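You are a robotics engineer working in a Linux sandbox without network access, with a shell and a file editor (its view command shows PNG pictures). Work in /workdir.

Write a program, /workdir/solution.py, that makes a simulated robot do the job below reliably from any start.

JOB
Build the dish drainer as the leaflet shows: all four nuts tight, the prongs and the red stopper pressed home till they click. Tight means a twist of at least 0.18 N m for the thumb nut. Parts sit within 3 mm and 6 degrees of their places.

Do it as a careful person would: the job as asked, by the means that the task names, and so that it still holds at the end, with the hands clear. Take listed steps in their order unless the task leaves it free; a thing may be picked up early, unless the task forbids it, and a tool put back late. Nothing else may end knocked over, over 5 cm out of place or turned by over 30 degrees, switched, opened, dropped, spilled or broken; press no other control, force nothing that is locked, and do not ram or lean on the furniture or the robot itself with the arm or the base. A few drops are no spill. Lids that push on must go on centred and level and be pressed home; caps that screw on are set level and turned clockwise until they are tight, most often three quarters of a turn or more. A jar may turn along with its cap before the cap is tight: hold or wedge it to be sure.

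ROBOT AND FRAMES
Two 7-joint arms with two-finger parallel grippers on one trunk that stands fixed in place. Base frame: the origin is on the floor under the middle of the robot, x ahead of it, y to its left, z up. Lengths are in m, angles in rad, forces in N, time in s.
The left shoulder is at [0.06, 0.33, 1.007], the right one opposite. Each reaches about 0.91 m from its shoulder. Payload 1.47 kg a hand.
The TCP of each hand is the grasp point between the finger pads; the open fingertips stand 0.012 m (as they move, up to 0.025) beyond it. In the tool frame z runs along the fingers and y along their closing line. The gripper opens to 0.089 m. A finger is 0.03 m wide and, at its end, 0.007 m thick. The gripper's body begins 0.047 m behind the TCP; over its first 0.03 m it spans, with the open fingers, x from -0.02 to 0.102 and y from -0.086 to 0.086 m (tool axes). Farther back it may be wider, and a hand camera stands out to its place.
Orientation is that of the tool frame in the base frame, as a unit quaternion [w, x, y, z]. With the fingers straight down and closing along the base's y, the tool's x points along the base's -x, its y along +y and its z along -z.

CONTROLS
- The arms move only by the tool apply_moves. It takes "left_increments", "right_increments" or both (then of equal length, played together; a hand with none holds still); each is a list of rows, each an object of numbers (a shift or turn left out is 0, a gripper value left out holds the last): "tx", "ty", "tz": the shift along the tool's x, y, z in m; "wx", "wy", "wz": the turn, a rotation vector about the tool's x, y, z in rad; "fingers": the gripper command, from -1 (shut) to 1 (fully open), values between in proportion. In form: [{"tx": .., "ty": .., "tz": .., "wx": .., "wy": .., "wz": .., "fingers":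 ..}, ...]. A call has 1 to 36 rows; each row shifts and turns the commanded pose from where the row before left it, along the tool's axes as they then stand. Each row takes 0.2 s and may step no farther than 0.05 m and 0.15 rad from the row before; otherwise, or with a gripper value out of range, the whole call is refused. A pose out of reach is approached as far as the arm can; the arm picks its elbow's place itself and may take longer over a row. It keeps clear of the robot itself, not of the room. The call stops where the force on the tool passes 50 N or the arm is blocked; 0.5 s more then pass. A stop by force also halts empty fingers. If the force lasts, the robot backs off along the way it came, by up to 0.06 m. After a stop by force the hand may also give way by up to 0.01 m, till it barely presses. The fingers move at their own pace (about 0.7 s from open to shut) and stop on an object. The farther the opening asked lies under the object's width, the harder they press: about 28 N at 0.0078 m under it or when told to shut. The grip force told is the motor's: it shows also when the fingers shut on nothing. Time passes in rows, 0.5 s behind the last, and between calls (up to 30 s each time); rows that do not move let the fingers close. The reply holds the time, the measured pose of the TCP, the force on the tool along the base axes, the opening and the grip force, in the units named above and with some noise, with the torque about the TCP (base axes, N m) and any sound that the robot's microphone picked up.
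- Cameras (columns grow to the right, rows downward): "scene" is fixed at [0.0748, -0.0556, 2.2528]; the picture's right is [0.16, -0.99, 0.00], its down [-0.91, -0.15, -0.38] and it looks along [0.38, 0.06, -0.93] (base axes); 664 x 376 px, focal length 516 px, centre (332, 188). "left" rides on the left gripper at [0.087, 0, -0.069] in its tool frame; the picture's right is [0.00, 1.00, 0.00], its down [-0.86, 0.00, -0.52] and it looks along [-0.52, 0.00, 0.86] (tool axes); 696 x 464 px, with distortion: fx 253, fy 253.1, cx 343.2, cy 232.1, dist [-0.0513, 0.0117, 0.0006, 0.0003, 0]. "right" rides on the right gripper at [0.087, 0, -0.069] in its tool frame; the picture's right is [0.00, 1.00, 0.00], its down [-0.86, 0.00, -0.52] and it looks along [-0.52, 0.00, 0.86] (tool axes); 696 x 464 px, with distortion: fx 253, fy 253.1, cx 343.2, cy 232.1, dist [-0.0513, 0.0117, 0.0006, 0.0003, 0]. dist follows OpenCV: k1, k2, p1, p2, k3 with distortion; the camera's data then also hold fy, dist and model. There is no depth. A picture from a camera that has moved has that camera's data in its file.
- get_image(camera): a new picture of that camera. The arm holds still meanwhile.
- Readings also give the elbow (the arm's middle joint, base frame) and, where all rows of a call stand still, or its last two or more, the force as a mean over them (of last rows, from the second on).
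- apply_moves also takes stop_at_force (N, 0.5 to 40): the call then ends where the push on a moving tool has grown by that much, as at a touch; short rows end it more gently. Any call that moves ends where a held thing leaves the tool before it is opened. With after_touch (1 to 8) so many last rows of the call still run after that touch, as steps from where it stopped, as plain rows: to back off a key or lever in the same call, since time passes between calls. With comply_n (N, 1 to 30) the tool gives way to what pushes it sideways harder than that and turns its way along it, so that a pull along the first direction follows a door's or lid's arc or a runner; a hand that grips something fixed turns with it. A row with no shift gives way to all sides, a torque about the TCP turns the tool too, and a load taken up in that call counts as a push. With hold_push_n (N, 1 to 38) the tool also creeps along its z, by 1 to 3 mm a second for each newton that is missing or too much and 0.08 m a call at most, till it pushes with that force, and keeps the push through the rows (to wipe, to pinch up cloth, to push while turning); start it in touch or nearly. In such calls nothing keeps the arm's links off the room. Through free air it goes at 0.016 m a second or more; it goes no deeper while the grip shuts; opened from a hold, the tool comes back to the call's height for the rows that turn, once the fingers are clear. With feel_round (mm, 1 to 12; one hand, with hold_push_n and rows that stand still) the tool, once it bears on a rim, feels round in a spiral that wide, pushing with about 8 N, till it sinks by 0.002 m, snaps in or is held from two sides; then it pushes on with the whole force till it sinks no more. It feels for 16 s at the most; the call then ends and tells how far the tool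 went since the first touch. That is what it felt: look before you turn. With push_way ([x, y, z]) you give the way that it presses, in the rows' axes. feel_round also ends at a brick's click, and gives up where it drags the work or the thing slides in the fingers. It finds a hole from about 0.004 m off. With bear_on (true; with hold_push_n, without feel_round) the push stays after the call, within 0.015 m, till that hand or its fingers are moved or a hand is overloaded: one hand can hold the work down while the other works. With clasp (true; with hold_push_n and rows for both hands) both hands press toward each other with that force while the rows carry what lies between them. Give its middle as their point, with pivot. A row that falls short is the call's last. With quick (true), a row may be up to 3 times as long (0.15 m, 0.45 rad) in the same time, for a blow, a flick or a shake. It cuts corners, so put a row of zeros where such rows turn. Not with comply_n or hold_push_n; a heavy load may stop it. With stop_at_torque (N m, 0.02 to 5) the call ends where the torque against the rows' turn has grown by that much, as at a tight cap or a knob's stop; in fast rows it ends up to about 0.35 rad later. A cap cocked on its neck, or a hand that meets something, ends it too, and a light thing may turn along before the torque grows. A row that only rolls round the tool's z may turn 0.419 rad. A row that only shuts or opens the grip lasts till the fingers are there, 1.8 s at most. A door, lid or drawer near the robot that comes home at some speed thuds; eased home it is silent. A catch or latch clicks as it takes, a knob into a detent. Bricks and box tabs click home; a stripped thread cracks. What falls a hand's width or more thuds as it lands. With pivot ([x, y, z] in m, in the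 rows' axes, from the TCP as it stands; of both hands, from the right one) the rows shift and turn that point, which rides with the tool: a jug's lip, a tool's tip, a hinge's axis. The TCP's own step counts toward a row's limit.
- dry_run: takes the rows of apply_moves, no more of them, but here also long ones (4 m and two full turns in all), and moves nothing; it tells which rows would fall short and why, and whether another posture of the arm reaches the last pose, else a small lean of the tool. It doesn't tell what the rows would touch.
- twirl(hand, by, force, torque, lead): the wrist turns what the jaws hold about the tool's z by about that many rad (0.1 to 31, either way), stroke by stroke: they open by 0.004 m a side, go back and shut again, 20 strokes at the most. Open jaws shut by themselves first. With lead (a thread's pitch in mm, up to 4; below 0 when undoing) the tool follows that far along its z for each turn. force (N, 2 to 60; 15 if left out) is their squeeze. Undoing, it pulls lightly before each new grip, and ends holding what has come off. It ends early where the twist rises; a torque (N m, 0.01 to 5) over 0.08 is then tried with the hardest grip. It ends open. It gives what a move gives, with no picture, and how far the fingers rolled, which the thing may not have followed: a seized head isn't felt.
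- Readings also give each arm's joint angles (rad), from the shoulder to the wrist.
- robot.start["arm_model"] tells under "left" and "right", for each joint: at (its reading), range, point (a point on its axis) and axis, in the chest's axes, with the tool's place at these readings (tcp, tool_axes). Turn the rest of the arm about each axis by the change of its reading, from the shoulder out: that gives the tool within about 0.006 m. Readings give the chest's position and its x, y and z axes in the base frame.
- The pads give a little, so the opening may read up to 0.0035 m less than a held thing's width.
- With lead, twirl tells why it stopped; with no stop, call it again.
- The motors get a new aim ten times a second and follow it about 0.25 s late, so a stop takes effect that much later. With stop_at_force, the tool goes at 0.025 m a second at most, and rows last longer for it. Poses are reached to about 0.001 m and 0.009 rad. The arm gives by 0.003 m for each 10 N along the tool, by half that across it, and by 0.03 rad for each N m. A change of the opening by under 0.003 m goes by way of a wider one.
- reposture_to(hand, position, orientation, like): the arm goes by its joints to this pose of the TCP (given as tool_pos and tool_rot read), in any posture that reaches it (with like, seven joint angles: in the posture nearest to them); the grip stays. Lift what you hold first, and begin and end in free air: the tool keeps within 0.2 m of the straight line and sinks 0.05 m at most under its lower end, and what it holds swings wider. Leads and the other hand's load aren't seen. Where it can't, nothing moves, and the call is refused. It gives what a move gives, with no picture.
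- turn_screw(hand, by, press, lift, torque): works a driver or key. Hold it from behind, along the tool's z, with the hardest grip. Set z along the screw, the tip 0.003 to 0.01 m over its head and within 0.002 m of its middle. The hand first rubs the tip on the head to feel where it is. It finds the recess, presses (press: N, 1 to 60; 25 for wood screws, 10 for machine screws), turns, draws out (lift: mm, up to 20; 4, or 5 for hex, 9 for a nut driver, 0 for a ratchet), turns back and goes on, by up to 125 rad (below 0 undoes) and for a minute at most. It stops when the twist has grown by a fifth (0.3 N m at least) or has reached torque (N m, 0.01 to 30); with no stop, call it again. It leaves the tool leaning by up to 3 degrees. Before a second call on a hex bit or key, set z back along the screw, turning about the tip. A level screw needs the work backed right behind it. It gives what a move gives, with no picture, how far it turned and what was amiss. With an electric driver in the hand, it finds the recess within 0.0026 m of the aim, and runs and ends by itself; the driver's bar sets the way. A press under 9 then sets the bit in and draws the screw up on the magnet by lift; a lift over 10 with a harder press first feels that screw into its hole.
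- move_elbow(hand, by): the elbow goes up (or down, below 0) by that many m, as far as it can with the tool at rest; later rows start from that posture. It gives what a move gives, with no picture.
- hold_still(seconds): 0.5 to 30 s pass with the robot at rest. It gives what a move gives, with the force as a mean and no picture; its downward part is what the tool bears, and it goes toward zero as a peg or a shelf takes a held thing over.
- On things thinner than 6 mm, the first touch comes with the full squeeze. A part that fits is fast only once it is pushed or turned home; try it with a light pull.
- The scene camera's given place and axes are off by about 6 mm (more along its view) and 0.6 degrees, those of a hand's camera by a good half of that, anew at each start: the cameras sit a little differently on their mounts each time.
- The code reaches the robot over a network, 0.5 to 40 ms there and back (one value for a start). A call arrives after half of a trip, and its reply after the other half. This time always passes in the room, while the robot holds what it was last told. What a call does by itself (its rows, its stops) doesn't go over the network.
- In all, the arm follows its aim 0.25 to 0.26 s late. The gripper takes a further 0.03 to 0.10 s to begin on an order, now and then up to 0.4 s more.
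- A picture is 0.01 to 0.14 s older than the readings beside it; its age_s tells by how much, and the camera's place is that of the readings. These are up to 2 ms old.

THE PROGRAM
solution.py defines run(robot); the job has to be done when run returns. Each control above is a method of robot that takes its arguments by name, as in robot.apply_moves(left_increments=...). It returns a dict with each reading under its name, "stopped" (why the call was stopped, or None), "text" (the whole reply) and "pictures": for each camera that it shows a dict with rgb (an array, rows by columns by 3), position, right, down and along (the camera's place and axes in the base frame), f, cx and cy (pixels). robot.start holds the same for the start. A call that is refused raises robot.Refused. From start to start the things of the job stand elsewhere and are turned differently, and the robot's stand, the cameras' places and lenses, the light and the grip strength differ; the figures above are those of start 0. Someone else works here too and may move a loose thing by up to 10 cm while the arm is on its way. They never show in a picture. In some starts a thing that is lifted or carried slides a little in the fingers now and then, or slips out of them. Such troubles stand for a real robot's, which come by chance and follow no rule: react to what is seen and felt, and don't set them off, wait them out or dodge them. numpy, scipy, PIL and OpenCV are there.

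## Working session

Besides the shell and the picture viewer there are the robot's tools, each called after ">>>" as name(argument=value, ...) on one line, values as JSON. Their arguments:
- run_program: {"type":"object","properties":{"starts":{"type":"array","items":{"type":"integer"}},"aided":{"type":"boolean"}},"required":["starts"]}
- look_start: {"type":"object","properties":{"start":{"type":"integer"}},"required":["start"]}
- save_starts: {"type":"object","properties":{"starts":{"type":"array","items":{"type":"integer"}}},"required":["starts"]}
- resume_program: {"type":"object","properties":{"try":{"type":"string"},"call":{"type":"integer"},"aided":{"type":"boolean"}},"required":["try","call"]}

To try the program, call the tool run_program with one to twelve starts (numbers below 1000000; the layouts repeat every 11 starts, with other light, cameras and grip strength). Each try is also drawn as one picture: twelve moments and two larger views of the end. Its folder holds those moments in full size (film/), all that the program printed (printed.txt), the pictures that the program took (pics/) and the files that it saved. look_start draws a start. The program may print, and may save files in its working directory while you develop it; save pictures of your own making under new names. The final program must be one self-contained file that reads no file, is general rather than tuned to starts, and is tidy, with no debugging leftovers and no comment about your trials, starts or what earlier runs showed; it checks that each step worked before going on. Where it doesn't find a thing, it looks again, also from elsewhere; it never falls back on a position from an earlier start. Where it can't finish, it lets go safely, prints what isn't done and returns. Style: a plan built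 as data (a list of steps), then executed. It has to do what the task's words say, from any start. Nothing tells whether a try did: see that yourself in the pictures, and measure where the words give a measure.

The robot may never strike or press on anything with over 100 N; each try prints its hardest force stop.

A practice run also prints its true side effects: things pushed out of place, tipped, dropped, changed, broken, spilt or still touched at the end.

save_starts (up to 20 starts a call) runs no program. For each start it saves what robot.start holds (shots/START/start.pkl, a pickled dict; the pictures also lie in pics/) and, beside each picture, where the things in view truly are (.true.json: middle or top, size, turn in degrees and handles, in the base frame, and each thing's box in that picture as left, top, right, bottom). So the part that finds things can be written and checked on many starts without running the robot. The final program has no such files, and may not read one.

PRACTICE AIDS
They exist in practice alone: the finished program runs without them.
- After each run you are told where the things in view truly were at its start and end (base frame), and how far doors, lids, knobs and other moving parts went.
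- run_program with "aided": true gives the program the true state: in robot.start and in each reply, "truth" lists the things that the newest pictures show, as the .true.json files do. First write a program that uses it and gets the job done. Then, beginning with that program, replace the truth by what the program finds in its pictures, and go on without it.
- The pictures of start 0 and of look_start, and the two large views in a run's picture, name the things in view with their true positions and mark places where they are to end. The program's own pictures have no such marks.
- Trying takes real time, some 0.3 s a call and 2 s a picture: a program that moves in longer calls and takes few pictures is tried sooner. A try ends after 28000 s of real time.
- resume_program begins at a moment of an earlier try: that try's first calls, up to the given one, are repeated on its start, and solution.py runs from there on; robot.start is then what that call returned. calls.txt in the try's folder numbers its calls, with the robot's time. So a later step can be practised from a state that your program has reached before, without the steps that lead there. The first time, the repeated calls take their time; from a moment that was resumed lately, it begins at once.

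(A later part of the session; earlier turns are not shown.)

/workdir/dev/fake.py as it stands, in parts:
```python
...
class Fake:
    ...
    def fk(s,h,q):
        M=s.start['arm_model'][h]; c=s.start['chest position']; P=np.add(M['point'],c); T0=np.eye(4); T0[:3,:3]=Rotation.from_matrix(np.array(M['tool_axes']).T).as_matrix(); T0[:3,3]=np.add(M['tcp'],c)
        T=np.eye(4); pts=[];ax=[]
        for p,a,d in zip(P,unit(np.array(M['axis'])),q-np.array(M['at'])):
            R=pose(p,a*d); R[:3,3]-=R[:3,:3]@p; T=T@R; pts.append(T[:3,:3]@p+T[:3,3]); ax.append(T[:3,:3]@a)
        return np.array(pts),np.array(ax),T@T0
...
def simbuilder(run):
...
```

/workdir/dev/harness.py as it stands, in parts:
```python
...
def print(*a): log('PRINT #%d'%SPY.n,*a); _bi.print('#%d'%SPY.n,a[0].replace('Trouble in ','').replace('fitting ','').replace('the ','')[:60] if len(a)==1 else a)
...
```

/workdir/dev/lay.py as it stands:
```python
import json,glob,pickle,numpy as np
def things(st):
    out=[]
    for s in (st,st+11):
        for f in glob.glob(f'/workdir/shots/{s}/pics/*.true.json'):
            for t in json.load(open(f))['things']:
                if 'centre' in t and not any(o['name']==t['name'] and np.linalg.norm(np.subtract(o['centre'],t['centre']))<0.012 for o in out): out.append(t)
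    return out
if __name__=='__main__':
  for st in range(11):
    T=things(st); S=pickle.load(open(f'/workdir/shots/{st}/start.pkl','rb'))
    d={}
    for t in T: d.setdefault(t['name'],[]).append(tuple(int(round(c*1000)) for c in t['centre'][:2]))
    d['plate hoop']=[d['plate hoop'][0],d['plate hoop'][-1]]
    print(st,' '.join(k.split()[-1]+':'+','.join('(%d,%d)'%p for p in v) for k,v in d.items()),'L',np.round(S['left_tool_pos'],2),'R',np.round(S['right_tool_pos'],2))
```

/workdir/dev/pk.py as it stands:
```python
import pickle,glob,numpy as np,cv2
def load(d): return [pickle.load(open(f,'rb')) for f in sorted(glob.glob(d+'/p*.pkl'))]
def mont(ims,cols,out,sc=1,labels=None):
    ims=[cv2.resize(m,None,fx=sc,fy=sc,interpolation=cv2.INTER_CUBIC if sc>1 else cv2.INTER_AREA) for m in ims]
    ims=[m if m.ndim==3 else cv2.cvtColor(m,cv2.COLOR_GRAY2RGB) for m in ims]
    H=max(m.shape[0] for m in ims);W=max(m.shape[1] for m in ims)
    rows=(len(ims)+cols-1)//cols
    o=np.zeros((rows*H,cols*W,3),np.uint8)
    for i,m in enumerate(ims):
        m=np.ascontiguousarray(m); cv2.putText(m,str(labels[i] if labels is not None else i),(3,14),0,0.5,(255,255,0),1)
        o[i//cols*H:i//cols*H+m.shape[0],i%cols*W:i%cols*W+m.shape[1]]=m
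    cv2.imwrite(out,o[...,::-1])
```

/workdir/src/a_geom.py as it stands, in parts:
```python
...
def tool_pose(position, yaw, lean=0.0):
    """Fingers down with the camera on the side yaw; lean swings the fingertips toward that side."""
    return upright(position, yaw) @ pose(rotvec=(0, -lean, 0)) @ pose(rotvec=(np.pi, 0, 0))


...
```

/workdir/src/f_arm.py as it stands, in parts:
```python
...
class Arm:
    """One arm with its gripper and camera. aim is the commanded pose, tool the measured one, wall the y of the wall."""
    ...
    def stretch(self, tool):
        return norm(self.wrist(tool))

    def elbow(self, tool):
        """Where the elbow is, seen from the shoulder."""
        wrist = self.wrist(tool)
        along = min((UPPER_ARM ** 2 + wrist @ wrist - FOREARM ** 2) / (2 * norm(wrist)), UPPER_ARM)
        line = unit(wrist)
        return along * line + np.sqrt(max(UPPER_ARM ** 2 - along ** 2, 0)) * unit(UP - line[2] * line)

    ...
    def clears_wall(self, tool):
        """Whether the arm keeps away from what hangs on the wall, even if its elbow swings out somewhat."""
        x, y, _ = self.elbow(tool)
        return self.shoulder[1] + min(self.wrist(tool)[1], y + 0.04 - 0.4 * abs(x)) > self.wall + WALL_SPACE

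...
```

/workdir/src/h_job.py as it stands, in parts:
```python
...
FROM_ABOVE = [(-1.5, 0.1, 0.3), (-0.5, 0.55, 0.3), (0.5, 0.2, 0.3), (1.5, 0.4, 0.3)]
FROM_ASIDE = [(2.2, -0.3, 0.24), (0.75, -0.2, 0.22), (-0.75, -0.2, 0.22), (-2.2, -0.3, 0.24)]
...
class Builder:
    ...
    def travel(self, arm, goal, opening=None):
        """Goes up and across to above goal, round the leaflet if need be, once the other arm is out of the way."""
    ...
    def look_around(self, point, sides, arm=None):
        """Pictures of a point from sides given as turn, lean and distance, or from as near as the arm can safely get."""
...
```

```bash
cd /workdir; ls runs/019_start194 runs/019_start194/film; grep -n -i "leant\|blocked" runs/019_start194/log.txt | head -20; grep -l "leant on" runs/*/log.txt runs/*/printed.txt runs/*/calls.txt 2>/dev/null; cat dev/harness.py; cat dev/env.py; cat dev/fake.py; cat dev/t21.py
```

```text
runs/019_start194:
calls.txt
d0640_sock.jpg
d0735_stop.jpg
d0744_stop.jpg
film
film.png
log.txt
pics
printed.txt
s0069.pkl
s0104.pkl
s0126.pkl
s0149.pkl
s0179.pkl
s0239.pkl
s0264.pkl
s0329.pkl
s0356.pkl
s0416.pkl
s0441.pkl
s0502.pkl
s0530.pkl
s0554.pkl
s0579.pkl
s0603.pkl
s0626.pkl
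s0648.pkl
s0760.pkl
s0783.pkl
s0809.pkl
s0842.pkl
s0902.pkl
s0969.pkl
s0982.pkl
s0992.pkl
s1002.pkl
s1012.pkl
s1022.pkl
s1032.pkl
solution.py

runs/019_start194/film:
00_0s.png
01_36s.png
02_82s.png
03_153s.png
04_244s.png
05_342s.png
06_523s.png
07_721s.png
08_892s.png
09_1042s.png
10_1280s.png
11_1463s.png
901:   #662 r apply 7 t 977.5 [ 257.  -257.9  943.4] F [-0.1, -0.2, 0.1] Tz 0.02 w 89.0 0.0 j [ 0.7 -0.3 -0.3 -1.2]  STOP stopped in row 5 (right hand): the arm was blocked (forearm on something outside); the commanded pose is now t {'the right forearm leant on something, up to 90 N': '', 'hardest press of base, trunk or arm so far': '34 N'}
902:PRINT #662 Trouble in fitting stopper 1 of 1: the right arm fell short: stopped in row 5 (right hand): the arm was blocked (forearm on something outside); the commanded pose is now the measured one
905:   #663 r apply 5 t 979.0 [ 264.7 -264.4  941.1] F [0.9, 0.2, 0.1] Tz 0.0 w 89.0 0.1 j [ 0.6 -0.2 -0.2 -0.8]   {'the right forearm leant on something, up to 48 N': '', 'hardest press of base, trunk or arm so far': '34 N'}
920:   #678 r apply 7 t 999.6 [ 257.4 -259.5  953.9] F [1.2, 0.2, -0.2] Tz -0.02 w 89.0 0.0 j [ 0.7 -0.3 -0.2 -1.3]  STOP stopped in row 6 (right hand): the arm was blocked (forearm on something outside); the commanded pose is now t {'the right forearm leant on something, up to 91 N': '', 'hardest press of base, trunk or arm so far': '40 N'}
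921:PRINT #678 Trouble in fitting stopper 1 of 1: the right arm fell short: stopped in row 6 (right hand): the arm was blocked (forearm on something outside); the commanded pose is now the measured one
924:   #679 r apply 5 t 1001.2 [ 266.  -266.1  950.2] F [-0.3, -0.3, -0.8] Tz 0.0 w 89.0 0.0 j [ 0.5 -0.2 -0.1 -1. ]   {'the right forearm leant on something, up to 58 N': '', 'hardest press of base, trunk or arm so far': '40 N'}
939:   #694 r apply 7 t 1022.7 [ 257.1 -263.7  964.7] F [-0.3, -0.6, 0.3] Tz 0.03 w 89.0 0.0 j [ 0.5 -0.2 -0.1 -1.5]  STOP stopped in row 7 (right hand): the arm was blocked (forearm on something outside); the commanded pose is now t {'the right forearm leant on something, up to 94 N': '', 'hardest press of base, trunk or arm so far': '49 N'}
940:PRINT #694 Trouble in fitting stopper 1 of 1: the right arm fell short: stopped in row 7 (right hand): the arm was blocked (forearm on something outside); the commanded pose is now the measured one
runs/014_start130/log.txt
runs/014_start134/log.txt
runs/014_start140/log.txt
runs/017_start163/log.txt
runs/019_start194/log.txt

# ---- dev harness
import time as _time, traceback as _tb, pickle as _pk
np.set_printoptions(precision=1,suppress=True,linewidth=220)
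_LOG=open('log.txt','w'); _T0=_time.time()
import builtins as _bi
def log(*a): _bi.print(*a,file=_LOG,flush=True)
class _Spy:
    def __init__(s,r): s.r=r; s.start=r.start; s.Refused=r.Refused; s.n=0; s.truth=r.start.get('truth')
    def __getattr__(s,name):
        f=getattr(s.r,name)
        def g(**k):
            try: r=f(**k)
            except s.r.Refused as e:
                log('   REFUSED',name,e); raise
            s.n+=1
            if r.get('truth'): s.truth=r['truth']
            if name=='get_image': log('   #%d pic'%s.n,k['camera']); r['pictures'][k['camera']]['n']=s.n; return r
            if name=='dry_run': return r
            side=k.get('hand') or ('left' if 'left_increments' in k else 'right')
            ex={a:v for a,v in r.items() if not a.startswith(('left_','right_','chest','stop')) and a not in('text','time','truth','pictures') and 'allow' not in a}
            o={a:v for a,v in k.items() if 'incre' not in a and a!='hand'}
            log('   #%d'%s.n,side[0],name[:5],len(k.get(side+'_increments',())),'t',r['time'],np.array(r[side+'_tool_pos'])*1000,'F',r[side+'_force'],'Tz',r[side+'_wrist_torque'][2],'w %.1f'%(r[side+'_width']*1000),r[side+'_finger_force'],'j',np.array(r[side+'_joint angles'])[[0,2,4,6]],o or '',('STOP '+r['stopped'][:110]) if r['stopped'] else '',ex or '')
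            return r
        return g
_run=run
def run(robot):
    global SPY
    SPY=_Spy(robot)
    try: _run(SPY)
    except Exception: log(_tb.format_exc()); print('CRASH',_tb.format_exc()[-300:])
    log('real',_time.time()-_T0)

def print(*a): log('PRINT #%d'%SPY.n,*a); _bi.print('#%d'%SPY.n,a[0].replace('Trouble in ','').replace('fitting ','').replace('the ','')[:60] if len(a)==1 else a)
import sys as _sys
_fit=fit
def _draw(v,t,hid):
    m=cv2.resize(np.clip(v.rgb*1.25,0,255).astype(np.uint8),None,fx=2,fy=2,interpolation=cv2.INTER_CUBIC); c=v.clear(hid)
    for ch,P,N in t.kind.outlines(v,t.frame):
        uv=v.project(P); f,s,ok=find_edges(v.rgb@np.float32(ch),c,uv,N,2)
        for (a,b),g,o in zip((uv+.5)*2-.5,(s>6)&(abs(f)<1),ok):
            if o: cv2.circle(m,(int(round(a)),int(round(b))),1,(0,255,0) if g else (255,0,255),-1)
    cv2.imwrite('d%04d_%s.jpg'%(SPY.n,t.kind.name[:4].strip()),m[...,::-1])
def fit(thing,views,*a,**k):
    f0=thing.frame.copy(); r=_fit(thing,views,*a,**k); who=_sys._getframe(1).f_code.co_name
    if who not in ('spot','<listcomp>','<genexpr>','shows_seated'):
        ref=views[0].tool if 'load' in who else np.eye(4)
        log('  fit',who,thing.kind.name,'m%.2f'%thing.match,difference(inverse(ref)@thing.frame,inverse(ref)@f0)*1000,thing.position*1000)
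        if len(views)==1 and thing.match<0.7 and who!='shows_seated': _draw(views[0],thing,())
    return r
def _wrap(cls,name,after=None):
    f=getattr(cls,name)
    def g(self,*a,**k):
        n0=SPY.n
        if cls is Builder and not after: log('>',name,*[(x.thing.kind.name,x.arm.side,x.thing.position*1000,'cost %.1f lean %.2f'%(x.cost,np.arcsin(x.grip[2,0]))) if isinstance(x,Carry) else x.name for x in a if isinstance(x,(Carry,Kind))])
        r=f(self,*a,**k)
        if after and (cls is World or SPY.n>n0): after(self,r,*a)
        return r
    setattr(cls,name,g)
def _state(B,r,*a):
    W=B.world
    if SPY.truth: log('  truth',[(t['name'][-5:],(apply(inverse(W.base.frame),t['centre'])*1000).round().astype(int).tolist(),round(t['yaw']-np.degrees(yaw_of(W.base.frame))),t['tilt']) for t in SPY.truth if 'centre' in t and a and norm(apply(inverse(W.base.frame),t['centre'])[:2]-a[-1][:2,3])<0.012])
    _pk.dump(dict(maps=(W.table,W.floor,W.ground) if not a else None,base=W.base.frame,leaflet=W.leaflet.frame,parts=[(PARTS.index(t.kind),t.frame,t.seat,t.match) for t in W.parts],cams=[(x.camera.mount,x.camera.balance) for x in B.arms],busy=B.busy and B.busy.side),open('s%04d.pkl'%SPY.n,'wb'))
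for _n in ('survey','draw_near','fit_part','tighten','straighten'): _wrap(Builder,_n,_state)
for _n in ('pick_up','set_down','insert','recover','look_around','look_over_table'): _wrap(Builder,_n)
_wrap(World,'spot',lambda W,r,kind,*a: log('  spot',kind.name,*['%s T%d s%.2f m%.2f'%(t.position*1000,np.degrees(tilt_of(t.frame)),t.score,t.match) for t in r]))

_NAMES={'rail':'rail','hoop':'hoop','nut':'nut','green cup':'cup','pink cup':'cup','prong':'prong','stopper':'stopper'}
def _inhand(B,r,arm,*a):
    t=B.load; c=apply(t.frame,[0,0,t.kind.height/2])
    ts=[x for x in SPY.truth or [] if _NAMES[t.kind.name] in x['name'] and 'centre' in x and norm(c-x['centre'])<0.05]
    if ts: log('  inhand',t.kind.name,'err(tool)',(np.array(ts[0]['centre'])-c)@arm.tool[:3,:3]*1000,'tilt',ts[0]['tilt'],'est %.1f'%np.degrees(tilt_of(t.frame)))
_cl=Builder.check_load
def _g(B,arm,*a):
    h=B.hold
    try: _cl(B,arm,*a)
    finally:
        d=difference(B.hold,h)*1000
        if norm(d[:3])>2.5 or norm(d[3:])>40: log('  SLIDE',B.load.kind.name,d)
        _inhand(B,0,arm)
Builder.check_load=_g

def _truths(B):
    W=B.world
    return [(t['name'][-4:].strip(),(apply(inverse(W.base.frame),t['centre'])*1000).round().astype(int).tolist(),t['tilt']) for t in SPY.truth or [] if 'centre' in t]
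_wrap(Builder,'inspect',lambda B,r: log('  FINAL',_truths(B)))
_wrap(Builder,'recover',lambda B,r: (log('  SEEN',[(t['name'][-4:],t['centre'],t['tilt']) for t in SPY.truth or [] if 'centre' in t and t['tilt']>4]),B.world.leaflet and _state(B,r)))
_ss=shows_seated
def shows_seated(t,v):
    r=_ss(t,v); s=_fit(Thing(t.kind,t.frame@t.slant),[v],SEAT_SPREAD*0.1)
    log('  seated',t.kind.name,r,'m%.2f'%s.match,difference(t.slant,pose())*1000); return r
import glob,json,os,sys,time,pickle
sys.path.insert(0,'/workdir/dev')
from pk import mont
for _f in sorted(glob.glob('/workdir/src/*.py')): exec(compile(open(_f).read(),_f,'exec'))
np.set_printoptions(precision=2,suppress=True,linewidth=200)
def picture(f):
    p=json.load(open(f[:-4]+'.json')); p['rgb']=cv2.imread(f)[...,::-1].copy(); return p
def survey_views(st,cams=None):
    if cams is None:
        cams={}
        for h in('left','right'):
            c=Camera(); c.mount,c.balance=pickle.load(open('/workdir/dev/cal9.pkl','rb'))[st,h]; cams[h]=c
    return {h:[View(picture(f),cams[h],0.0887) for f in sorted(glob.glob(f'/workdir/runs/009_start{st}/pics/*_{h}.png'))[1:]] for h in cams}
def draw(v,things,sc=1,crop=None,half=60):
    m=cv2.resize(np.clip(v.rgb*1.25,0,255).astype(np.uint8),None,fx=sc,fy=sc,interpolation=cv2.INTER_CUBIC)
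    for t in things:
        for ch,P,N in t.kind.outlines(v,t.frame):
            uv=v.project(P); f,s,ok=find_edges(v.rgb@np.float32(ch),v.clear(),uv,N,2)
            for (a,b),g,o in zip((uv+.5)*sc-.5,(s>6)&(abs(f)<1),ok):
                if o: cv2.circle(m,(int(round(a)),int(round(b))),int(sc>=2),(0,255,0) if g else (255,0,255),-1)
    if crop is not None:
        c=v.project(np.array(crop))*sc; m=cv2.getRectSubPix(m,(int(2*half*sc),)*2,(float(round(c[0]))+.5,float(round(c[1]))+.5))
    return m
import lay
def true_base(st):
    t=[t for t in lay.things(st%11) if t['name']=='drainer base'][0]; return upright([*t['centre'][:2],TABLE],np.radians(t['yaw']))
def run_views(run,n=8):
    cams={h:Camera() for h in('left','right')}
    fs=[f for f in sorted(glob.glob(f'/workdir/runs/{run}/pics/*.png'),key=lambda f:int(os.path.basename(f).split('_')[0])) if 'scene' not in f and '/000_' not in f][:n]
    vs=[View(picture(f),cams['left' if 'left' in f else 'right'],0.0887) for f in fs]
    for c in cams.values(): balance_colours(c,[v for v in vs[:8] if v.camera is c])
    return vs,list(cams.values())
def builder(st=0):
    class R: start=pickle.load(open(f'/workdir/shots/{st%11}/start.pkl','rb'))
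    return Builder(R)
import re
@lru_cache(None)
def logpics(run):
    ns=[int(m.group(1)) for m in re.finditer(r'#(\d+) pic',open(f'/workdir/runs/{run}/log.txt').read())]
    fs=[f for f in sorted(glob.glob(f'/workdir/runs/{run}/pics/*.png'),key=lambda f:int(os.path.basename(f).split('_')[0])) if '/000_' not in f]
    if len(fs)>len(ns): fs=fs[-len(ns):]
    return dict(zip(ns,fs))
def state(run,n):
    fs=sorted(glob.glob(f'/workdir/runs/{run}/s[0-9]*.pkl'))
    S=pickle.load(open(([f for f in fs if int(f[-8:-4])<=n] or fs[:1])[-1],'rb'))
    if S['maps'] is None: S['maps']=pickle.load(open(fs[0],'rb'))['maps']
    return S
def logview(run,n):
    f=logpics(run)[n]; S=state(run,n); side='left' if 'left' in f else 'right'
    c=Camera(); c.mount,c.balance=S['cams'][side=='right']
    w=88.7
    for m in re.finditer(r'#(\d+) %s \w+ .* w ([\d.]+) '%side[0],open(f'/workdir/runs/{run}/log.txt').read()):
        if int(m.group(1))<n: w=float(m.group(2))
    return View(picture(f),c,w/1000)
def world(run,n):
    S=state(run,n); W=World(); W.table,W.floor,W.ground=S['maps']; W.base=Thing(BASE,S['base']); W.leaflet=Thing(LEAFLET,S['leaflet'])
    for k,f,seat,m in S['parts']:
        t=Thing(PARTS[k],f); t.match=m; t.seat=seat; W.parts.append(t)
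    return W
def nums(s): return np.array([float(x) for x in re.findall(r'-?\d+\.?\d*',s)])
def inhands(run,name):
    L=open(f'/workdir/runs/{run}/log.txt').read().split('\n'); out=[]
    for i,l in enumerate(L):
        if l.startswith('  inhand '+name):
            n=int(re.search(r'#(\d+) pic',' '.join(L[i-6:i][::-1])).group(1)); v=logview(run,n); k=[p for p in PARTS if p.name==name][0]
            e=nums(l); p=nums(L[i-1])[-3:]*MM
            out.append((n,v,p+v.tool[:3,:3]@e[:3]*MM,e[3],p))
    return out
from env import *
class Fake:
    class Refused(Exception): pass
    def __init__(s,st):
        s.start=S=pickle.load(open(f'/workdir/shots/{st}/start.pkl','rb')); s.q={h:np.array(S[h+'_joint angles']) for h in('left','right')}; s.rec=[]; s.tag=''; s.dev=[]
        s.aim={h:s.fk(h,s.q[h])[2] for h in s.q}; s.start=dict(S,**s.reply())
    def fk(s,h,q):
        M=s.start['arm_model'][h]; c=s.start['chest position']; P=np.add(M['point'],c); T0=np.eye(4); T0[:3,:3]=Rotation.from_matrix(np.array(M['tool_axes']).T).as_matrix(); T0[:3,3]=np.add(M['tcp'],c)
        T=np.eye(4); pts=[];ax=[]
        for p,a,d in zip(P,unit(np.array(M['axis'])),q-np.array(M['at'])):
            R=pose(p,a*d); R[:3,3]-=R[:3,:3]@p; T=T@R; pts.append(T[:3,:3]@p+T[:3,3]); ax.append(T[:3,:3]@a)
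        return np.array(pts),np.array(ax),T@T0
    def ik(s,h,q,goal,n=3,like=None):
        for _ in range(n):
            pts,ax,T=s.fk(h,q); J=np.c_[np.cross(ax,T[:3,3]-pts),ax].T; Ji=np.linalg.pinv(J)
            q=q+Ji@difference(goal,T)+(0 if like is None else 0.3*(np.eye(7)-Ji@J)@(like-q))
        return q
    def reply(s):
        r=dict(stopped=None,text='')
        for h in s.q: r.update({h+'_tool_pos':s.aim[h][:3,3],h+'_tool_rot':np.roll(Rotation.from_matrix(s.aim[h][:3,:3]).as_quat(),1),h+'_width':0.04,h+'_joint angles':s.q[h].copy()})
        return r
    def apply_moves(s,**k):
        h='left' if 'left_increments' in k else 'right'
        for row in k[h+'_increments']:
            v=[row.get(a,0) for a in('tx','ty','tz','wx','wy','wz')]; s.aim[h]=s.aim[h]@pose(v[:3],v[3:]); s.q[h]=s.ik(h,s.q[h],s.aim[h])
            s.rec.append((h,s.tag,s.q[h],s.fk(h,s.q[h])[0],s.aim[h][:3,3]))
        return s.reply()
    def reposture_to(s,hand,position,orientation,like):
        q0=s.q[hand]; s.q[hand]=s.ik(hand,s.ik(hand,q0,s.aim[hand],15,np.array(like)),s.aim[hand]); s.dev.append(norm(s.fk(hand,(q0+s.q[hand])/2)[2][:3,3]-s.aim[hand][:3,3])); return s.reply()

def simbuilder(run):
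    st=int(run.split('start')[1])%11; R=Fake(st); B=Builder(R); B.world=W=world(run,0); W.base.match=1; B.gather=W.loose
    for t in W.parts:
        if t.kind in (STOPPER,NUT) and not (st==6 and t.kind is STOPPER): t.frame=upright((*t.middle[:2],W.floor_at(t.middle)))
    Arm.look=lambda s:None
    for arm in B.arms:
        inward = spin(-arm.sign * max(arm.sign * arm.bearing(arm.aim) + 0.1, 0))
        ahead = shift(*arm.shoulder) @ inward @ shift(*-arm.shoulder) @ arm.aim
        arm.go(shift(z=arm.rest[2, 3] - ahead[2, 3]) @ ahead); arm.go(arm.rest); arm.untwist(); arm.wall=W.wall
    B.out=[]
    def visit(a,tool): B.travel(a,tool); a.go(tool); B.rise(a)
    def pick(c):
        R.tag=c.thing.kind.name; visit(c.arm,c.thing.frame@c.grip); B.load=c.thing; B.hold=inverse(c.grip); l=10*np.arcsin((c.target@c.grip)[2,0])
        B.out.append('%s%s%.0f'%(c.thing.kind.name[0],c.arm.side[0].upper(),c.cost)+('/%.0f'%l if abs(l)>.1 else ''))
    def down(a,p,aside=True):
        visit(a,p@inverse(B.hold)); B.load.frame=shift(z=-.004*aside)@p; B.load=None
        if aside: B.out.append('>%d,%d'%tuple(p[:2,3]*100))
    B.pick_up=pick; B.set_down=down; B.visit=visit
    return R,B
def report(R,B):
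    W=B.world; rr=[r for r in R.rec if r[0]=='right']; w=min(rr,key=lambda r:r[3][3:,1].min()); Q=np.abs([r[2] for r in R.rec])
    near=.002*W.table.any(0).argmax()
    def gap(r):
        P=np.vstack([np.linspace(a,b,8) for a,b in zip(r[3][3:],np.vstack([r[3][4:],r[4]]))]); return norm(P-np.c_[np.clip(P[:,0],near-.4,near+.08),0*P[:,0]+W.wall+.07,np.minimum(P[:,2],1.21)]).min()
    g=min(rr[12:],key=gap)
    return 'gap %.2f %s'%(gap(g),g[1]),'qmax',Q.max(0)[[0,2,4,6]].round(1),'j6 %.2f'%Q[:,5].min()
from fake import *
for st in sys.argv[1:]:
  R,B=simbuilder('018_start'+st); W=B.world; near=.002*W.table.any(0).argmax()
  for x in np.arange(near+.01,0.4,0.05):
    row=[]
    for y in np.arange(-0.1,W.wall+0.05,-0.1):
      R.rec=R.rec[:12]; R.tag='x'; n=len(B.look_around(np.array([x,y,TABLE]),FROM_ABOVE+FROM_ASIDE)); B.withdraw(); r=report(R,B)
      row.append('%d %s q%.1f,%.1f'%(n,r[0][4:8],r[2][1],r[2][2]))
    print(st,'%.2f'%x,*row,sep=' | ',flush=True)
```

```bash
cd /workdir; sed -n 655,666p runs/019_start194/calls.txt | cut -c1-300; sed -n 885,906p runs/019_start194/log.txt | cut -c1-200; for r in 014_start130 014_start134 014_start140 017_start163; do echo $r; grep "leant on" runs/$r/log.txt | cut -c1-110,200-400 | head -5; done; python -c "
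import pickle
S=pickle.load(open('shots/7/start.pkl','rb'))
import pprint; pprint.pprint(S['arm_model']['right'],width=200); print(S['chest position'])"
```

```text
655 969.9 s apply_moves
656 969.9 s get_image
657 970.9 s apply_moves
658 972.8 s apply_moves
659 974.8 s apply_moves
660 974.8 s get_image
661 976.0 s apply_moves
662 977.5 s apply_moves
663 979.0 s apply_moves
664 981.0 s apply_moves
665 982.9 s apply_moves
666 984.9 s apply_moves
  seated hoop True m0.94 [   0.7   -0.5   -0.3 -132.1    3.1    5.9]
  truth [(' hoop', [34, 28, 67], 0, 8)]
> look_around
   #649 r apply 2 t 961.1 [459.6  -3.7 896.6] F [-0.2, 0.1, 0.1] Tz -0.02 w 89.0 0.1 j [0.4 0.3 0.3 0.5]   
   #650 r apply 7 t 963.0 [ 385.6 -153.3  910.7] F [1.1, 0.5, -0.2] Tz -0.01 w 89.0 0.1 j [0.2 0.1 0.5 1. ]   
   #651 r apply 7 t 965.0 [ 309.9 -304.9  923.5] F [0.3, 0.1, 0.4] Tz -0.02 w 89.0 0.1 j [-0.1  0.   0.3  1.4]   
   #652 pic right
   #653 r apply 2 t 966.0 [ 305.7 -300.2  920.8] F [0.0, 0.1, 0.9] Tz 0.0 w 89.0 0.0 j [-0.1  0.   0.3  1.3]   
   #654 r apply 7 t 967.9 [ 281.1 -274.9  911.8] F [-0.8, -0.2, 0.1] Tz 0.03 w 89.0 0.1 j [0.1 0.  0.2 0.9]   
   #655 r apply 7 t 969.9 [ 257.3 -249.7  900.9] F [0.6, -0.3, -0.4] Tz -0.01 w 89.0 0.2 j [ 0.3 -0.   0.1  0.5]   
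   #656 pic right
   #657 r apply 2 t 970.9 [ 258.1 -249.8  901.3] F [0.8, 0.2, -0.4] Tz -0.01 w 89.0 0.1 j [ 0.3 -0.   0.1  0.4]   
   #658 r apply 7 t 972.8 [ 264.4 -250.   903.9] F [0.0, -0.3, 0.3] Tz 0.02 w 89.0 0.2 j [ 0.5 -0.1 -0.1 -0.1]   
   #659 r apply 7 t 974.8 [ 272.4 -250.7  905.3] F [0.0, -0.3, 0.6] Tz -0.02 w 89.0 0.0 j [ 0.6 -0.1 -0.2 -0.6]   
   #660 pic right
   #661 r apply 3 t 976.0 [ 266.2 -254.8  921.1] F [0.3, -0.7, -0.5] Tz -0.01 w 89.0 0.0 j [ 0.6 -0.2 -0.2 -0.9]   
   #662 r apply 7 t 977.5 [ 257.  -257.9  943.4] F [-0.1, -0.2, 0.1] Tz 0.02 w 89.0 0.0 j [ 0.7 -0.3 -0.3 -1.2]  STOP stopped in row 5 (right hand): the arm was blocked (forearm on something outside);
PRINT #662 Trouble in fitting stopper 1 of 1: the right arm fell short: stopped in row 5 (right hand): the arm was blocked (forearm on something outside); the commanded pose is now the measured one
> recover
> look_around
   #663 r apply 5 t 979.0 [ 264.7 -264.4  941.1] F [0.9, 0.2, 0.1] Tz 0.0 w 89.0 0.1 j [ 0.6 -0.2 -0.2 -0.8]   {'the right forearm leant on something, up to 48 N': '', 'hardest press of base, trunk or
   #664 r apply 7 t 981.0 [ 277.1 -273.7  935.9] F [0.7, -0.6, -0.8] Tz -0.02 w 89.0 0.3 j [ 0.3 -0.2 -0.  -0.3]   {'hardest press of base, trunk or arm so far': '34 N'}
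014_start130
   #28 r apply 14 t 54.8 [ 371.8 -291.5 1051.1] F [-0.2, 0.2, 0.0] Tz -0.02 w 89.0 0.2 j [ 1.  -0.6 -0.5  0.5]; the commanded pose is now  {'the right forearm leant on something, up to 62 N': '', 'hardest press of base, trunk or arm so far': '51 N'}
   #29 l apply 5 t 56.3 [ 329.5  360.9 1067.7] F [-0.1, -1.1, 0.6] Tz -0.04 w 88.6 0.1 j [-0.2  0.   0.  -0.4]or arm so far': '51 N'}
   #30 r apply 5 t 57.4 [ 367.2 -299.5 1072.4] F [0.1, 0.5, 0.1] Tz 0.02 w 89.0 0.2 j [ 1.  -0.6 -0.4  0.5]  Se commanded pose is now t {'the right forearm leant on something, up to 34 N': '', 'hardest press of base, trunk or arm so far': '51 N'}
   #31 l apply 5 t 58.9 [ 331.2  362.3 1067.6] F [-0.2, 0.4, 0.5] Tz -0.02 w 88.6 0.0 j [-0.1  0.   0.  -0.4] r arm so far': '51 N'}
   #32 r apply 4 t 59.9 [ 364.4 -299.7 1068.8] F [0.2, -0.8, 0.1] Tz 0.01 w 89.0 0.0 j [ 1.  -0.6 -0.5  0.4]  he commanded pose is now t {'the right forearm leant on something, up to 47 N': '', 'hardest press of base, trunk or arm so far': '51 N'}
014_start134
   #50 r apply 14 t 96.8 [ 360.5 -256.6 1042.7] F [0.3, -0.8, 1.1] Tz 0.01 w 88.8 0.1 j [ 1.1 -0.6 -0.5  0.6]  the commanded pose is now  {'the right forearm leant on something, up to 125 N': '', 'hardest press of base, trunk or arm so far': '73 N'}
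   #51 l apply 5 t 98.3 [ 326.3  358.8 1072.2] F [0.1, -0.4, 0.2] Tz -0.03 w 88.8 0.1 j [-0.2  0.1  0.1 -0.5] or arm so far': '73 N'}
   #52 r apply 5 t 99.4 [ 355.3 -267.4 1071.5] F [-0.2, -0.2, 0.6] Tz 0.0 w 88.8 0.1 j [ 1.1 -0.5 -0.5  0.6]  he commanded pose is now t {'the right forearm leant on something, up to 82 N': '', 'hardest press of base, trunk or arm so far': '73 N'}
   #53 l apply 5 t 101.7 [ 326.4  359.2 1073.2] F [0.4, -0.1, 0.6] Tz 0.0 w 88.8 0.0 j [-0.2  0.1  0.1 -0.5]  r arm so far': '73 N'}
   #54 r apply 5 t 102.7 [ 354.1 -269.7 1068.3] F [-0.1, -0.3, -0.4] Tz 0.0 w 88.8 0.1 j [ 1.1 -0.5 -0.5  0.6] the commanded pose is now t {'the right forearm leant on something, up to 77 N': '', 'hardest press of base, trunk or arm so far': '73 N'}
014_start140
   #70 r apply 14 t 134.6 [ 345.  -324.4 1059.5] F [0.1, 0.1, 0.2] Tz 0.02 w 89.2 0.1 j [ 0.8 -0.5 -0.4  0.2]  the commanded pose is now  {'the right forearm leant on something, up to 39 N': ''}
   #71 l apply 5 t 136.1 [ 328.6  360.7 1068.4] F [1.4, -0.6, 0.8] Tz 0.01 w 88.8 0.0 j [-0.6  0.3  0.2 -0.7] 
   #72 r apply 4 t 137.3 [ 338.1 -326.3 1070.5] F [-1.0, 0.1, 0.6] Tz -0.01 w 89.2 0.0 j [ 0.8 -0.5 -0.4  0.2]measured one {'the right forearm leant on something, up to 59 N': ''}
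017_start163
   #1007 r apply 7 t 1537.3 [ 263.6 -404.5  886.2] F [-1.0, -0.7, 0.0] Tz 0.01 w 88.4 0.1 j [ 0.6 -0.3 -1.  -1e); the commanded pose is now t {'the right forearm leant on something, up to 702 N': '', 'hardest press of base, trunk or arm so far': '699 N'}
   #1008 r apply 2 t 1538.2 [ 264.9 -408.1  899. ] F [-0.3, 0.7, 0.1] Tz -0.02 w 88.4 0.1 j [ 0.6 -0.3 -1.  -1he measured one {'the right forearm leant on something, up to 34 N': '', 'hardest press of base, trunk or arm so far': '699 N'}
   #1009 r apply 5 t 1539.1 [ 264.5 -407.2  898.6] F [-0.2, -0.1, -1.0] Tz 0.01 w 88.4 0.1 j [ 0.6 -0.3 -0.9 -the measured one {'the right forearm leant on something, up to 51 N': '', 'hardest press of base, trunk or arm so far': '699 N'}
   #1010 r apply 5 t 1540.0 [ 262.9 -407.8  896.7] F [0.3, -0.2, -0.2] Tz 0.0 w 88.4 0.1 j [ 0.6 -0.3 -0.9 -1.); the commanded pose is now t {'the right forearm leant on something, up to 50 N': '', 'hardest press of base, trunk or arm so far': '699 N'}
   #1011 r apply 5 t 1540.8 [ 262.  -407.9  895.3] F [0.3, -1.1, -0.6] Tz 0.03 w 88.4 0.1 j [ 0.6 -0.3 -0.9 -1e); the commanded pose is now t {'the right forearm leant on something, up to 52 N': '', 'hardest press of base, trunk or arm so far': '699 N'}
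{'at': [0.62238, -0.18919, 0.0576, 1.90066, 0.01082, 1.42995, -2.46458],
 'axis': [[0.0, 0.0, 1.0], [-0.583, 0.8124, 0.0], [-0.1528, -0.1096, 0.9822], [-0.628, 0.7781, -0.0108], [0.7714, 0.6206, -0.1405], [-0.6269, 0.7791, -0.0001], [-0.0001, -0.0001, -1.0]],
 'point': [[0.06, -0.33, 0.0], [0.06, -0.33, 0.0], [0.0152, -0.3621, 0.2878], [0.0553, -0.3297, 0.2976], [0.3275, -0.1096, 0.3262], [0.3275, -0.1096, 0.3262], [0.3867, -0.062, 0.2292]],
 'range': [[-3.05433, 3.05433], [-2.02458, 2.05949], [-3.05433, 3.05433], [-0.05236, 3.15905], [-3.05433, 3.05433], [-1.65806, 3.10669], [-3.05433, 3.05433]],
 'slides': [False, False, False, False, False, False, False],
 'tcp': [0.3866, -0.062, 0.0794],
 'tool_axes': [[-1.0, -0.0004, 0.0001], [-0.0004, 1.0, -0.0001], [-0.0001, -0.0001, -1.0]]}
[-0.0, 0.0002, 1.007]
```

View /workdir/runs/019_start194/film.png

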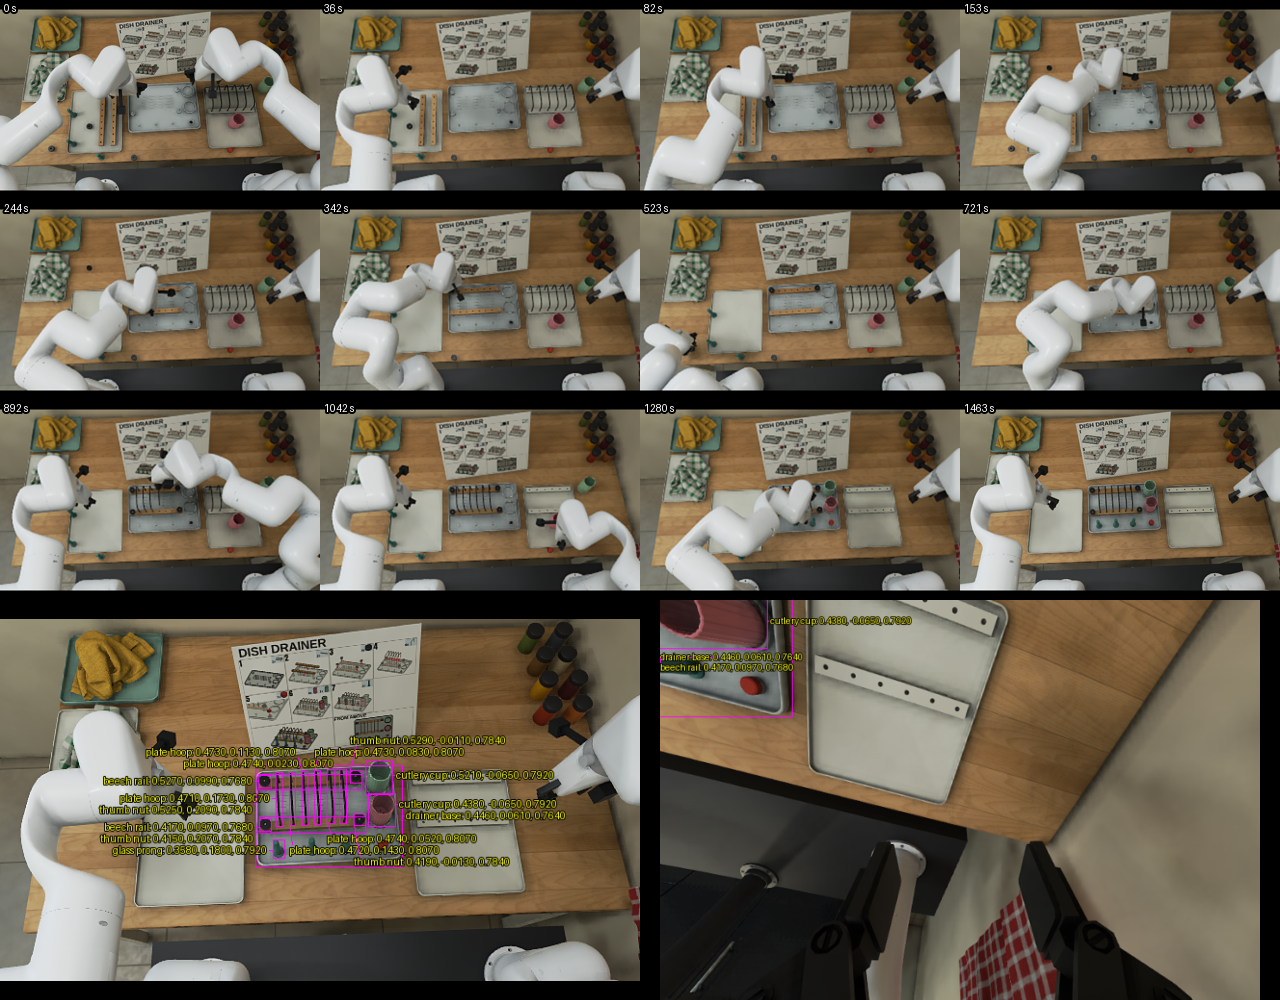

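```bash
cd /workdir/dev; cat > t22.py <<'E'
from fake import *
run='019_start194'
R,B=simbuilder(run); W=B.world; print('wall',W.wall)
arm=B.arms[1]
B.travel(arm,tool_pose((.46,0,.897),0.5))
R.rec=[]; R.tag='x'
Arm.look=lambda s:R.rec.append(None)
B.look_around(np.array([.227,-.235,.748]),FROM_ASIDE+FROM_ABOVE[:1])
for r in R.rec:
    if r is None: print('pic'); continue
    T=R.fk('right',r[2])[2]
    print((r[4]*1000).round(),r[2].round(2),'elbow',(r[3][3]*1000).round(),'model',((arm.elbow(T)+arm.shoulder)*1000).round(),'wrist',(r[3][4]*1000).round(),arm.clears_wall(T),'%.3f'%arm.stretch(T))
E
python t22.py
```

```text
wall -0.63
[452. -17. 898.] [0.65 0.17 0.02 2.04 0.01 0.92 0.29] elbow [ 140. -268. 1287.] model [ 140. -267. 1287.] wrist [ 391.  -68. 1144.] True 0.444
[443. -34. 900.] [0.64 0.11 0.   2.12 0.03 0.89 0.37] elbow [ 127. -279. 1293.] model [ 127. -279. 1293.] wrist [ 381.  -87. 1145.] True 0.425
[435. -51. 901.] [ 0.64  0.05 -0.01  2.19  0.05  0.87  0.46] elbow [ 114. -291. 1297.] model [ 114. -291. 1297.] wrist [ 370. -105. 1145.] True 0.407
[426. -68. 902.] [ 0.63 -0.01 -0.02  2.26  0.07  0.85  0.54] elbow [ 100. -302. 1301.] model [ 101. -302. 1301.] wrist [ 360. -124. 1145.] True 0.389
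[418. -84. 904.] [ 0.61 -0.07 -0.04  2.33  0.08  0.83  0.63] elbow [  86. -314. 1303.] model [  87. -313. 1303.] wrist [ 350. -142. 1146.] True 0.372
[ 410. -101.  905.] [ 0.59 -0.13 -0.05  2.39  0.1   0.82  0.71] elbow [  72. -325. 1304.] model [  72. -323. 1305.] wrist [ 339. -161. 1146.] True 0.355
[ 410. -101.  905.] [ 0.59 -0.13 -0.05  2.39  0.1   0.82  0.71] elbow [  72. -325. 1304.] model [  72. -323. 1305.] wrist [ 339. -161. 1146.] True 0.355
[ 401. -118.  906.] [ 0.57 -0.2  -0.06  2.45  0.11  0.82  0.79] elbow [  57. -335. 1305.] model [  56. -332. 1305.] wrist [ 329. -179. 1147.] True 0.339
[ 393. -135.  908.] [ 0.55 -0.26 -0.07  2.51  0.13  0.82  0.87] elbow [  42. -345. 1304.] model [  40. -340. 1304.] wrist [ 319. -197. 1147.] True 0.323
[ 384. -152.  909.] [ 0.52 -0.32 -0.08  2.56  0.14  0.82  0.95] elbow [  26. -354. 1302.] model [  23. -346. 1302.] wrist [ 309. -214. 1148.] True 0.308
[ 376. -169.  910.] [ 0.49 -0.38 -0.09  2.61  0.15  0.83  1.02] elbow [   9. -362. 1298.] model [   5. -350. 1299.] wrist [ 299. -232. 1149.] True 0.294
[ 368. -186.  912.] [ 0.45 -0.44 -0.1   2.66  0.16  0.85  1.09] elbow [  -8. -369. 1294.] model [ -12. -352. 1295.] wrist [ 289. -249. 1149.] True 0.281
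[ 359. -203.  913.] [ 0.41 -0.5  -0.11  2.7   0.17  0.87  1.16] elbow [ -25. -374. 1289.] model [ -30. -352. 1290.] wrist [ 279. -266. 1150.] True 0.269
[ 359. -203.  913.] [ 0.41 -0.5  -0.11  2.7   0.17  0.87  1.16] elbow [ -25. -374. 1289.] model [ -30. -352. 1290.] wrist [ 279. -266. 1150.] True 0.269
[ 351. -219.  915.] [ 0.37 -0.56 -0.12  2.74  0.17  0.89  1.23] elbow [ -43. -376. 1283.] model [ -47. -348. 1284.] wrist [ 270. -283. 1151.] True 0.258
[ 342. -236.  916.] [ 0.32 -0.62 -0.14  2.77  0.18  0.92  1.3 ] elbow [ -60. -377. 1275.] model [ -63. -342. 1278.] wrist [ 260. -300. 1152.] True 0.248
[ 334. -253.  917.] [ 0.26 -0.68 -0.15  2.8   0.18  0.96  1.36] elbow [ -76. -375. 1268.] model [ -77. -332. 1272.] wrist [ 251. -317. 1153.] True 0.240
[ 325. -270.  919.] [ 0.21 -0.73 -0.17  2.82  0.18  1.    1.42] elbow [ -91. -370. 1260.] model [ -89. -319. 1265.] wrist [ 242. -333. 1155.] True 0.234
[ 317. -287.  920.] [ 0.14 -0.77 -0.19  2.84  0.17  1.04  1.48] elbow [-104. -364. 1253.] model [ -96. -303. 1259.] wrist [ 234. -349. 1156.] True 0.229
[ 309. -304.  921.] [ 0.08 -0.81 -0.21  2.85  0.17  1.08  1.53] elbow [-114. -355. 1247.] model [-100. -285. 1255.] wrist [ 225. -365. 1158.] True 0.226
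[ 309. -304.  921.] [ 0.08 -0.81 -0.21  2.85  0.17  1.08  1.53] elbow [-114. -355. 1247.] model [-100. -285. 1255.] wrist [ 225. -365. 1158.] True 0.226
pic
[ 305. -299.  920.] [ 0.11 -0.81 -0.21  2.85  0.14  1.09  1.47] elbow [-115. -360. 1246.] model [-103. -291. 1253.] wrist [ 225. -359. 1158.] True 0.225
[ 305. -299.  920.] [ 0.11 -0.81 -0.21  2.85  0.14  1.09  1.47] elbow [-115. -360. 1246.] model [-103. -291. 1253.] wrist [ 225. -359. 1158.] True 0.225
[ 301. -295.  918.] [ 0.14 -0.82 -0.21  2.85  0.12  1.1   1.4 ] elbow [-115. -365. 1245.] model [-106. -298. 1252.] wrist [ 225. -354. 1158.] True 0.225
[ 297. -291.  916.] [ 0.17 -0.82 -0.21  2.85  0.1   1.11  1.33] elbow [-114. -371. 1245.] model [-109. -304. 1251.] wrist [ 225. -348. 1158.] True 0.224
[ 293. -287.  915.] [ 0.2  -0.82 -0.21  2.85  0.08  1.12  1.26] elbow [-113. -377. 1245.] model [-110. -311. 1251.] wrist [ 226. -343. 1158.] True 0.224
[ 289. -282.  913.] [ 0.24 -0.82 -0.21  2.85  0.06  1.13  1.2 ] elbow [-111. -383. 1245.] model [-111. -318. 1251.] wrist [ 226. -337. 1158.] True 0.224
[ 285. -278.  912.] [ 0.27 -0.82 -0.21  2.85  0.04  1.14  1.13] elbow [-109. -388. 1245.] model [-111. -325. 1251.] wrist [ 227. -332. 1157.] True 0.225
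[ 281. -274.  910.] [ 0.31 -0.81 -0.21  2.85  0.02  1.15  1.06] elbow [-105. -394. 1246.] model [-110. -332. 1252.] wrist [ 228. -326. 1157.] True 0.225
[ 281. -274.  910.] [ 0.31 -0.81 -0.21  2.85  0.02  1.15  1.06] elbow [-105. -394. 1246.] model [-110. -332. 1252.] wrist [ 228. -326. 1157.] True 0.225
[ 277. -270.  908.] [ 0.34 -0.8  -0.21  2.85  0.01  1.16  0.99] elbow [-101. -399. 1247.] model [-109. -339. 1253.] wrist [ 229. -320. 1157.] True 0.226
[ 273. -265.  907.] [ 0.38 -0.8  -0.22  2.85 -0.    1.17  0.92] elbow [ -97. -405. 1249.] model [-106. -346. 1254.] wrist [ 230. -314. 1157.] True 0.227
[ 269. -261.  905.] [ 0.42 -0.79 -0.22  2.84 -0.02  1.18  0.85] elbow [ -92. -410. 1250.] model [-103. -352. 1255.] wrist [ 231. -308. 1156.] True 0.228
[ 265. -257.  903.] [ 0.46 -0.78 -0.22  2.84 -0.03  1.19  0.77] elbow [ -86. -414. 1252.] model [ -99. -358. 1257.] wrist [ 232. -302. 1156.] True 0.229
[ 261. -253.  902.] [ 0.49 -0.76 -0.23  2.83 -0.04  1.2   0.7 ] elbow [ -80. -419. 1254.] model [ -95. -363. 1259.] wrist [ 234. -295. 1155.] True 0.231
[ 257. -248.  900.] [ 0.53 -0.75 -0.23  2.83 -0.05  1.22  0.63] elbow [ -73. -422. 1257.] model [ -90. -368. 1262.] wrist [ 235. -289. 1154.] True 0.233
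[ 257. -248.  900.] [ 0.53 -0.75 -0.23  2.83 -0.05  1.22  0.63] elbow [ -73. -422. 1257.] model [ -90. -368. 1262.] wrist [ 235. -289. 1154.] True 0.233
pic
[ 258. -248.  900.] [ 0.56 -0.75 -0.24  2.83 -0.07  1.21  0.54] elbow [ -71. -427. 1256.] model [ -90. -371. 1261.] wrist [ 235. -287. 1155.] True 0.233
[ 258. -248.  900.] [ 0.56 -0.75 -0.24  2.83 -0.07  1.21  0.54] elbow [ -71. -427. 1256.] model [ -90. -371. 1261.] wrist [ 235. -287. 1155.] True 0.233
[ 259. -249.  901.] [ 0.58 -0.75 -0.25  2.82 -0.1   1.21  0.46] elbow [ -69. -431. 1256.] model [ -89. -375. 1261.] wrist [ 234. -284. 1155.] True 0.233
[ 260. -249.  901.] [ 0.61 -0.75 -0.26  2.82 -0.13  1.21  0.37] elbow [ -66. -435. 1255.] model [ -88. -379. 1261.] wrist [ 234. -282. 1156.] True 0.233
[ 261. -249.  901.] [ 0.64 -0.76 -0.27  2.82 -0.15  1.21  0.29] elbow [ -64. -439. 1255.] model [ -87. -382. 1261.] wrist [ 233. -280. 1156.] True 0.234
[ 262. -249.  902.] [ 0.66 -0.76 -0.28  2.82 -0.18  1.22  0.2 ] elbow [ -61. -443. 1255.] model [ -85. -386. 1261.] wrist [ 233. -277. 1157.] True 0.234
[ 263. -249.  902.] [ 0.69 -0.76 -0.29  2.82 -0.21  1.22  0.12] elbow [ -57. -447. 1254.] model [ -84. -389. 1261.] wrist [ 233. -275. 1157.] True 0.234
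[ 265. -249.  902.] [ 0.72 -0.76 -0.3   2.81 -0.23  1.22  0.03] elbow [ -54. -450. 1254.] model [ -82. -392. 1261.] wrist [ 233. -272. 1157.] True 0.235
[ 265. -249.  902.] [ 0.72 -0.76 -0.3   2.81 -0.23  1.22  0.03] elbow [ -54. -450. 1254.] model [ -82. -392. 1261.] wrist [ 233. -272. 1157.] True 0.235
[ 266. -249.  902.] [ 0.74 -0.76 -0.31  2.81 -0.26  1.23 -0.05] elbow [ -50. -453. 1254.] model [ -80. -395. 1262.] wrist [ 233. -269. 1158.] True 0.235
[ 267. -249.  903.] [ 0.77 -0.76 -0.32  2.81 -0.28  1.23 -0.14] elbow [ -47. -457. 1254.] model [ -78. -398. 1262.] wrist [ 233. -267. 1158.] True 0.235
[ 268. -250.  903.] [ 0.8  -0.76 -0.33  2.81 -0.31  1.23 -0.22] elbow [ -43. -460. 1254.] model [ -75. -401. 1263.] wrist [ 233. -264. 1158.] True 0.236
[ 269. -250.  903.] [ 0.82 -0.75 -0.34  2.8  -0.33  1.24 -0.31] elbow [ -39. -463. 1254.] model [ -73. -403. 1263.] wrist [ 233. -261. 1159.] True 0.236
[ 270. -250.  904.] [ 0.85 -0.75 -0.35  2.8  -0.36  1.25 -0.4 ] elbow [ -35. -465. 1255.] model [ -70. -406. 1264.] wrist [ 233. -258. 1159.] True 0.237
[ 272. -250.  904.] [ 0.88 -0.75 -0.36  2.79 -0.38  1.25 -0.48] elbow [ -30. -468. 1255.] model [ -67. -408. 1265.] wrist [ 233. -256. 1159.] True 0.237
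[ 272. -250.  904.] [ 0.88 -0.75 -0.36  2.79 -0.38  1.25 -0.48] elbow [ -30. -468. 1255.] model [ -67. -408. 1265.] wrist [ 233. -256. 1159.] True 0.237
pic
[ 270. -251.  912.] [ 0.64 -0.76 -0.16  2.81 -0.23  1.23 -0.74] elbow [ -67. -435. 1255.] model [ -80. -409. 1258.] wrist [ 222. -257. 1166.] False 0.237
[ 268. -253.  921.] [ 0.66 -0.81 -0.2   2.8  -0.23  1.26 -0.84] elbow [ -74. -446. 1246.] model [ -93. -409. 1250.] wrist [ 219. -266. 1174.] False 0.238
[ 268. -253.  921.] [ 0.66 -0.81 -0.2   2.8  -0.23  1.26 -0.84] elbow [ -74. -446. 1246.] model [ -93. -409. 1250.] wrist [ 219. -266. 1174.] False 0.238
[ 265. -254.  929.] [ 0.68 -0.86 -0.24  2.8  -0.23  1.29 -0.94] elbow [ -79. -458. 1237.] model [-105. -407. 1243.] wrist [ 216. -276. 1181.] False 0.239
[ 263. -256.  937.] [ 0.7  -0.91 -0.27  2.79 -0.24  1.31 -1.04] elbow [ -84. -468. 1227.] model [-116. -403. 1236.] wrist [ 214. -286. 1189.] False 0.240
[ 261. -257.  946.] [ 0.71 -0.95 -0.31  2.79 -0.24  1.34 -1.13] elbow [ -88. -479. 1218.] model [-127. -396. 1229.] wrist [ 211. -297. 1196.] False 0.242
[ 259. -259.  954.] [ 0.73 -1.   -0.34  2.78 -0.25  1.37 -1.23] elbow [ -91. -490. 1207.] model [-137. -388. 1223.] wrist [ 209. -307. 1203.] False 0.245
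[ 257. -260.  962.] [ 0.75 -1.04 -0.37  2.77 -0.25  1.4  -1.32] elbow [ -94. -500. 1197.] model [-145. -377. 1218.] wrist [ 206. -317. 1209.] True 0.247
[ 255. -262.  971.] [ 0.77 -1.09 -0.4   2.76 -0.26  1.43 -1.4 ] elbow [ -95. -510. 1186.] model [-152. -365. 1213.] wrist [ 204. -328. 1215.] True 0.250
[ 255. -262.  971.] [ 0.77 -1.09 -0.4   2.76 -0.26  1.43 -1.4 ] elbow [ -95. -510. 1186.] model [-152. -365. 1213.] wrist [ 204. -328. 1215.] True 0.250
pic
```

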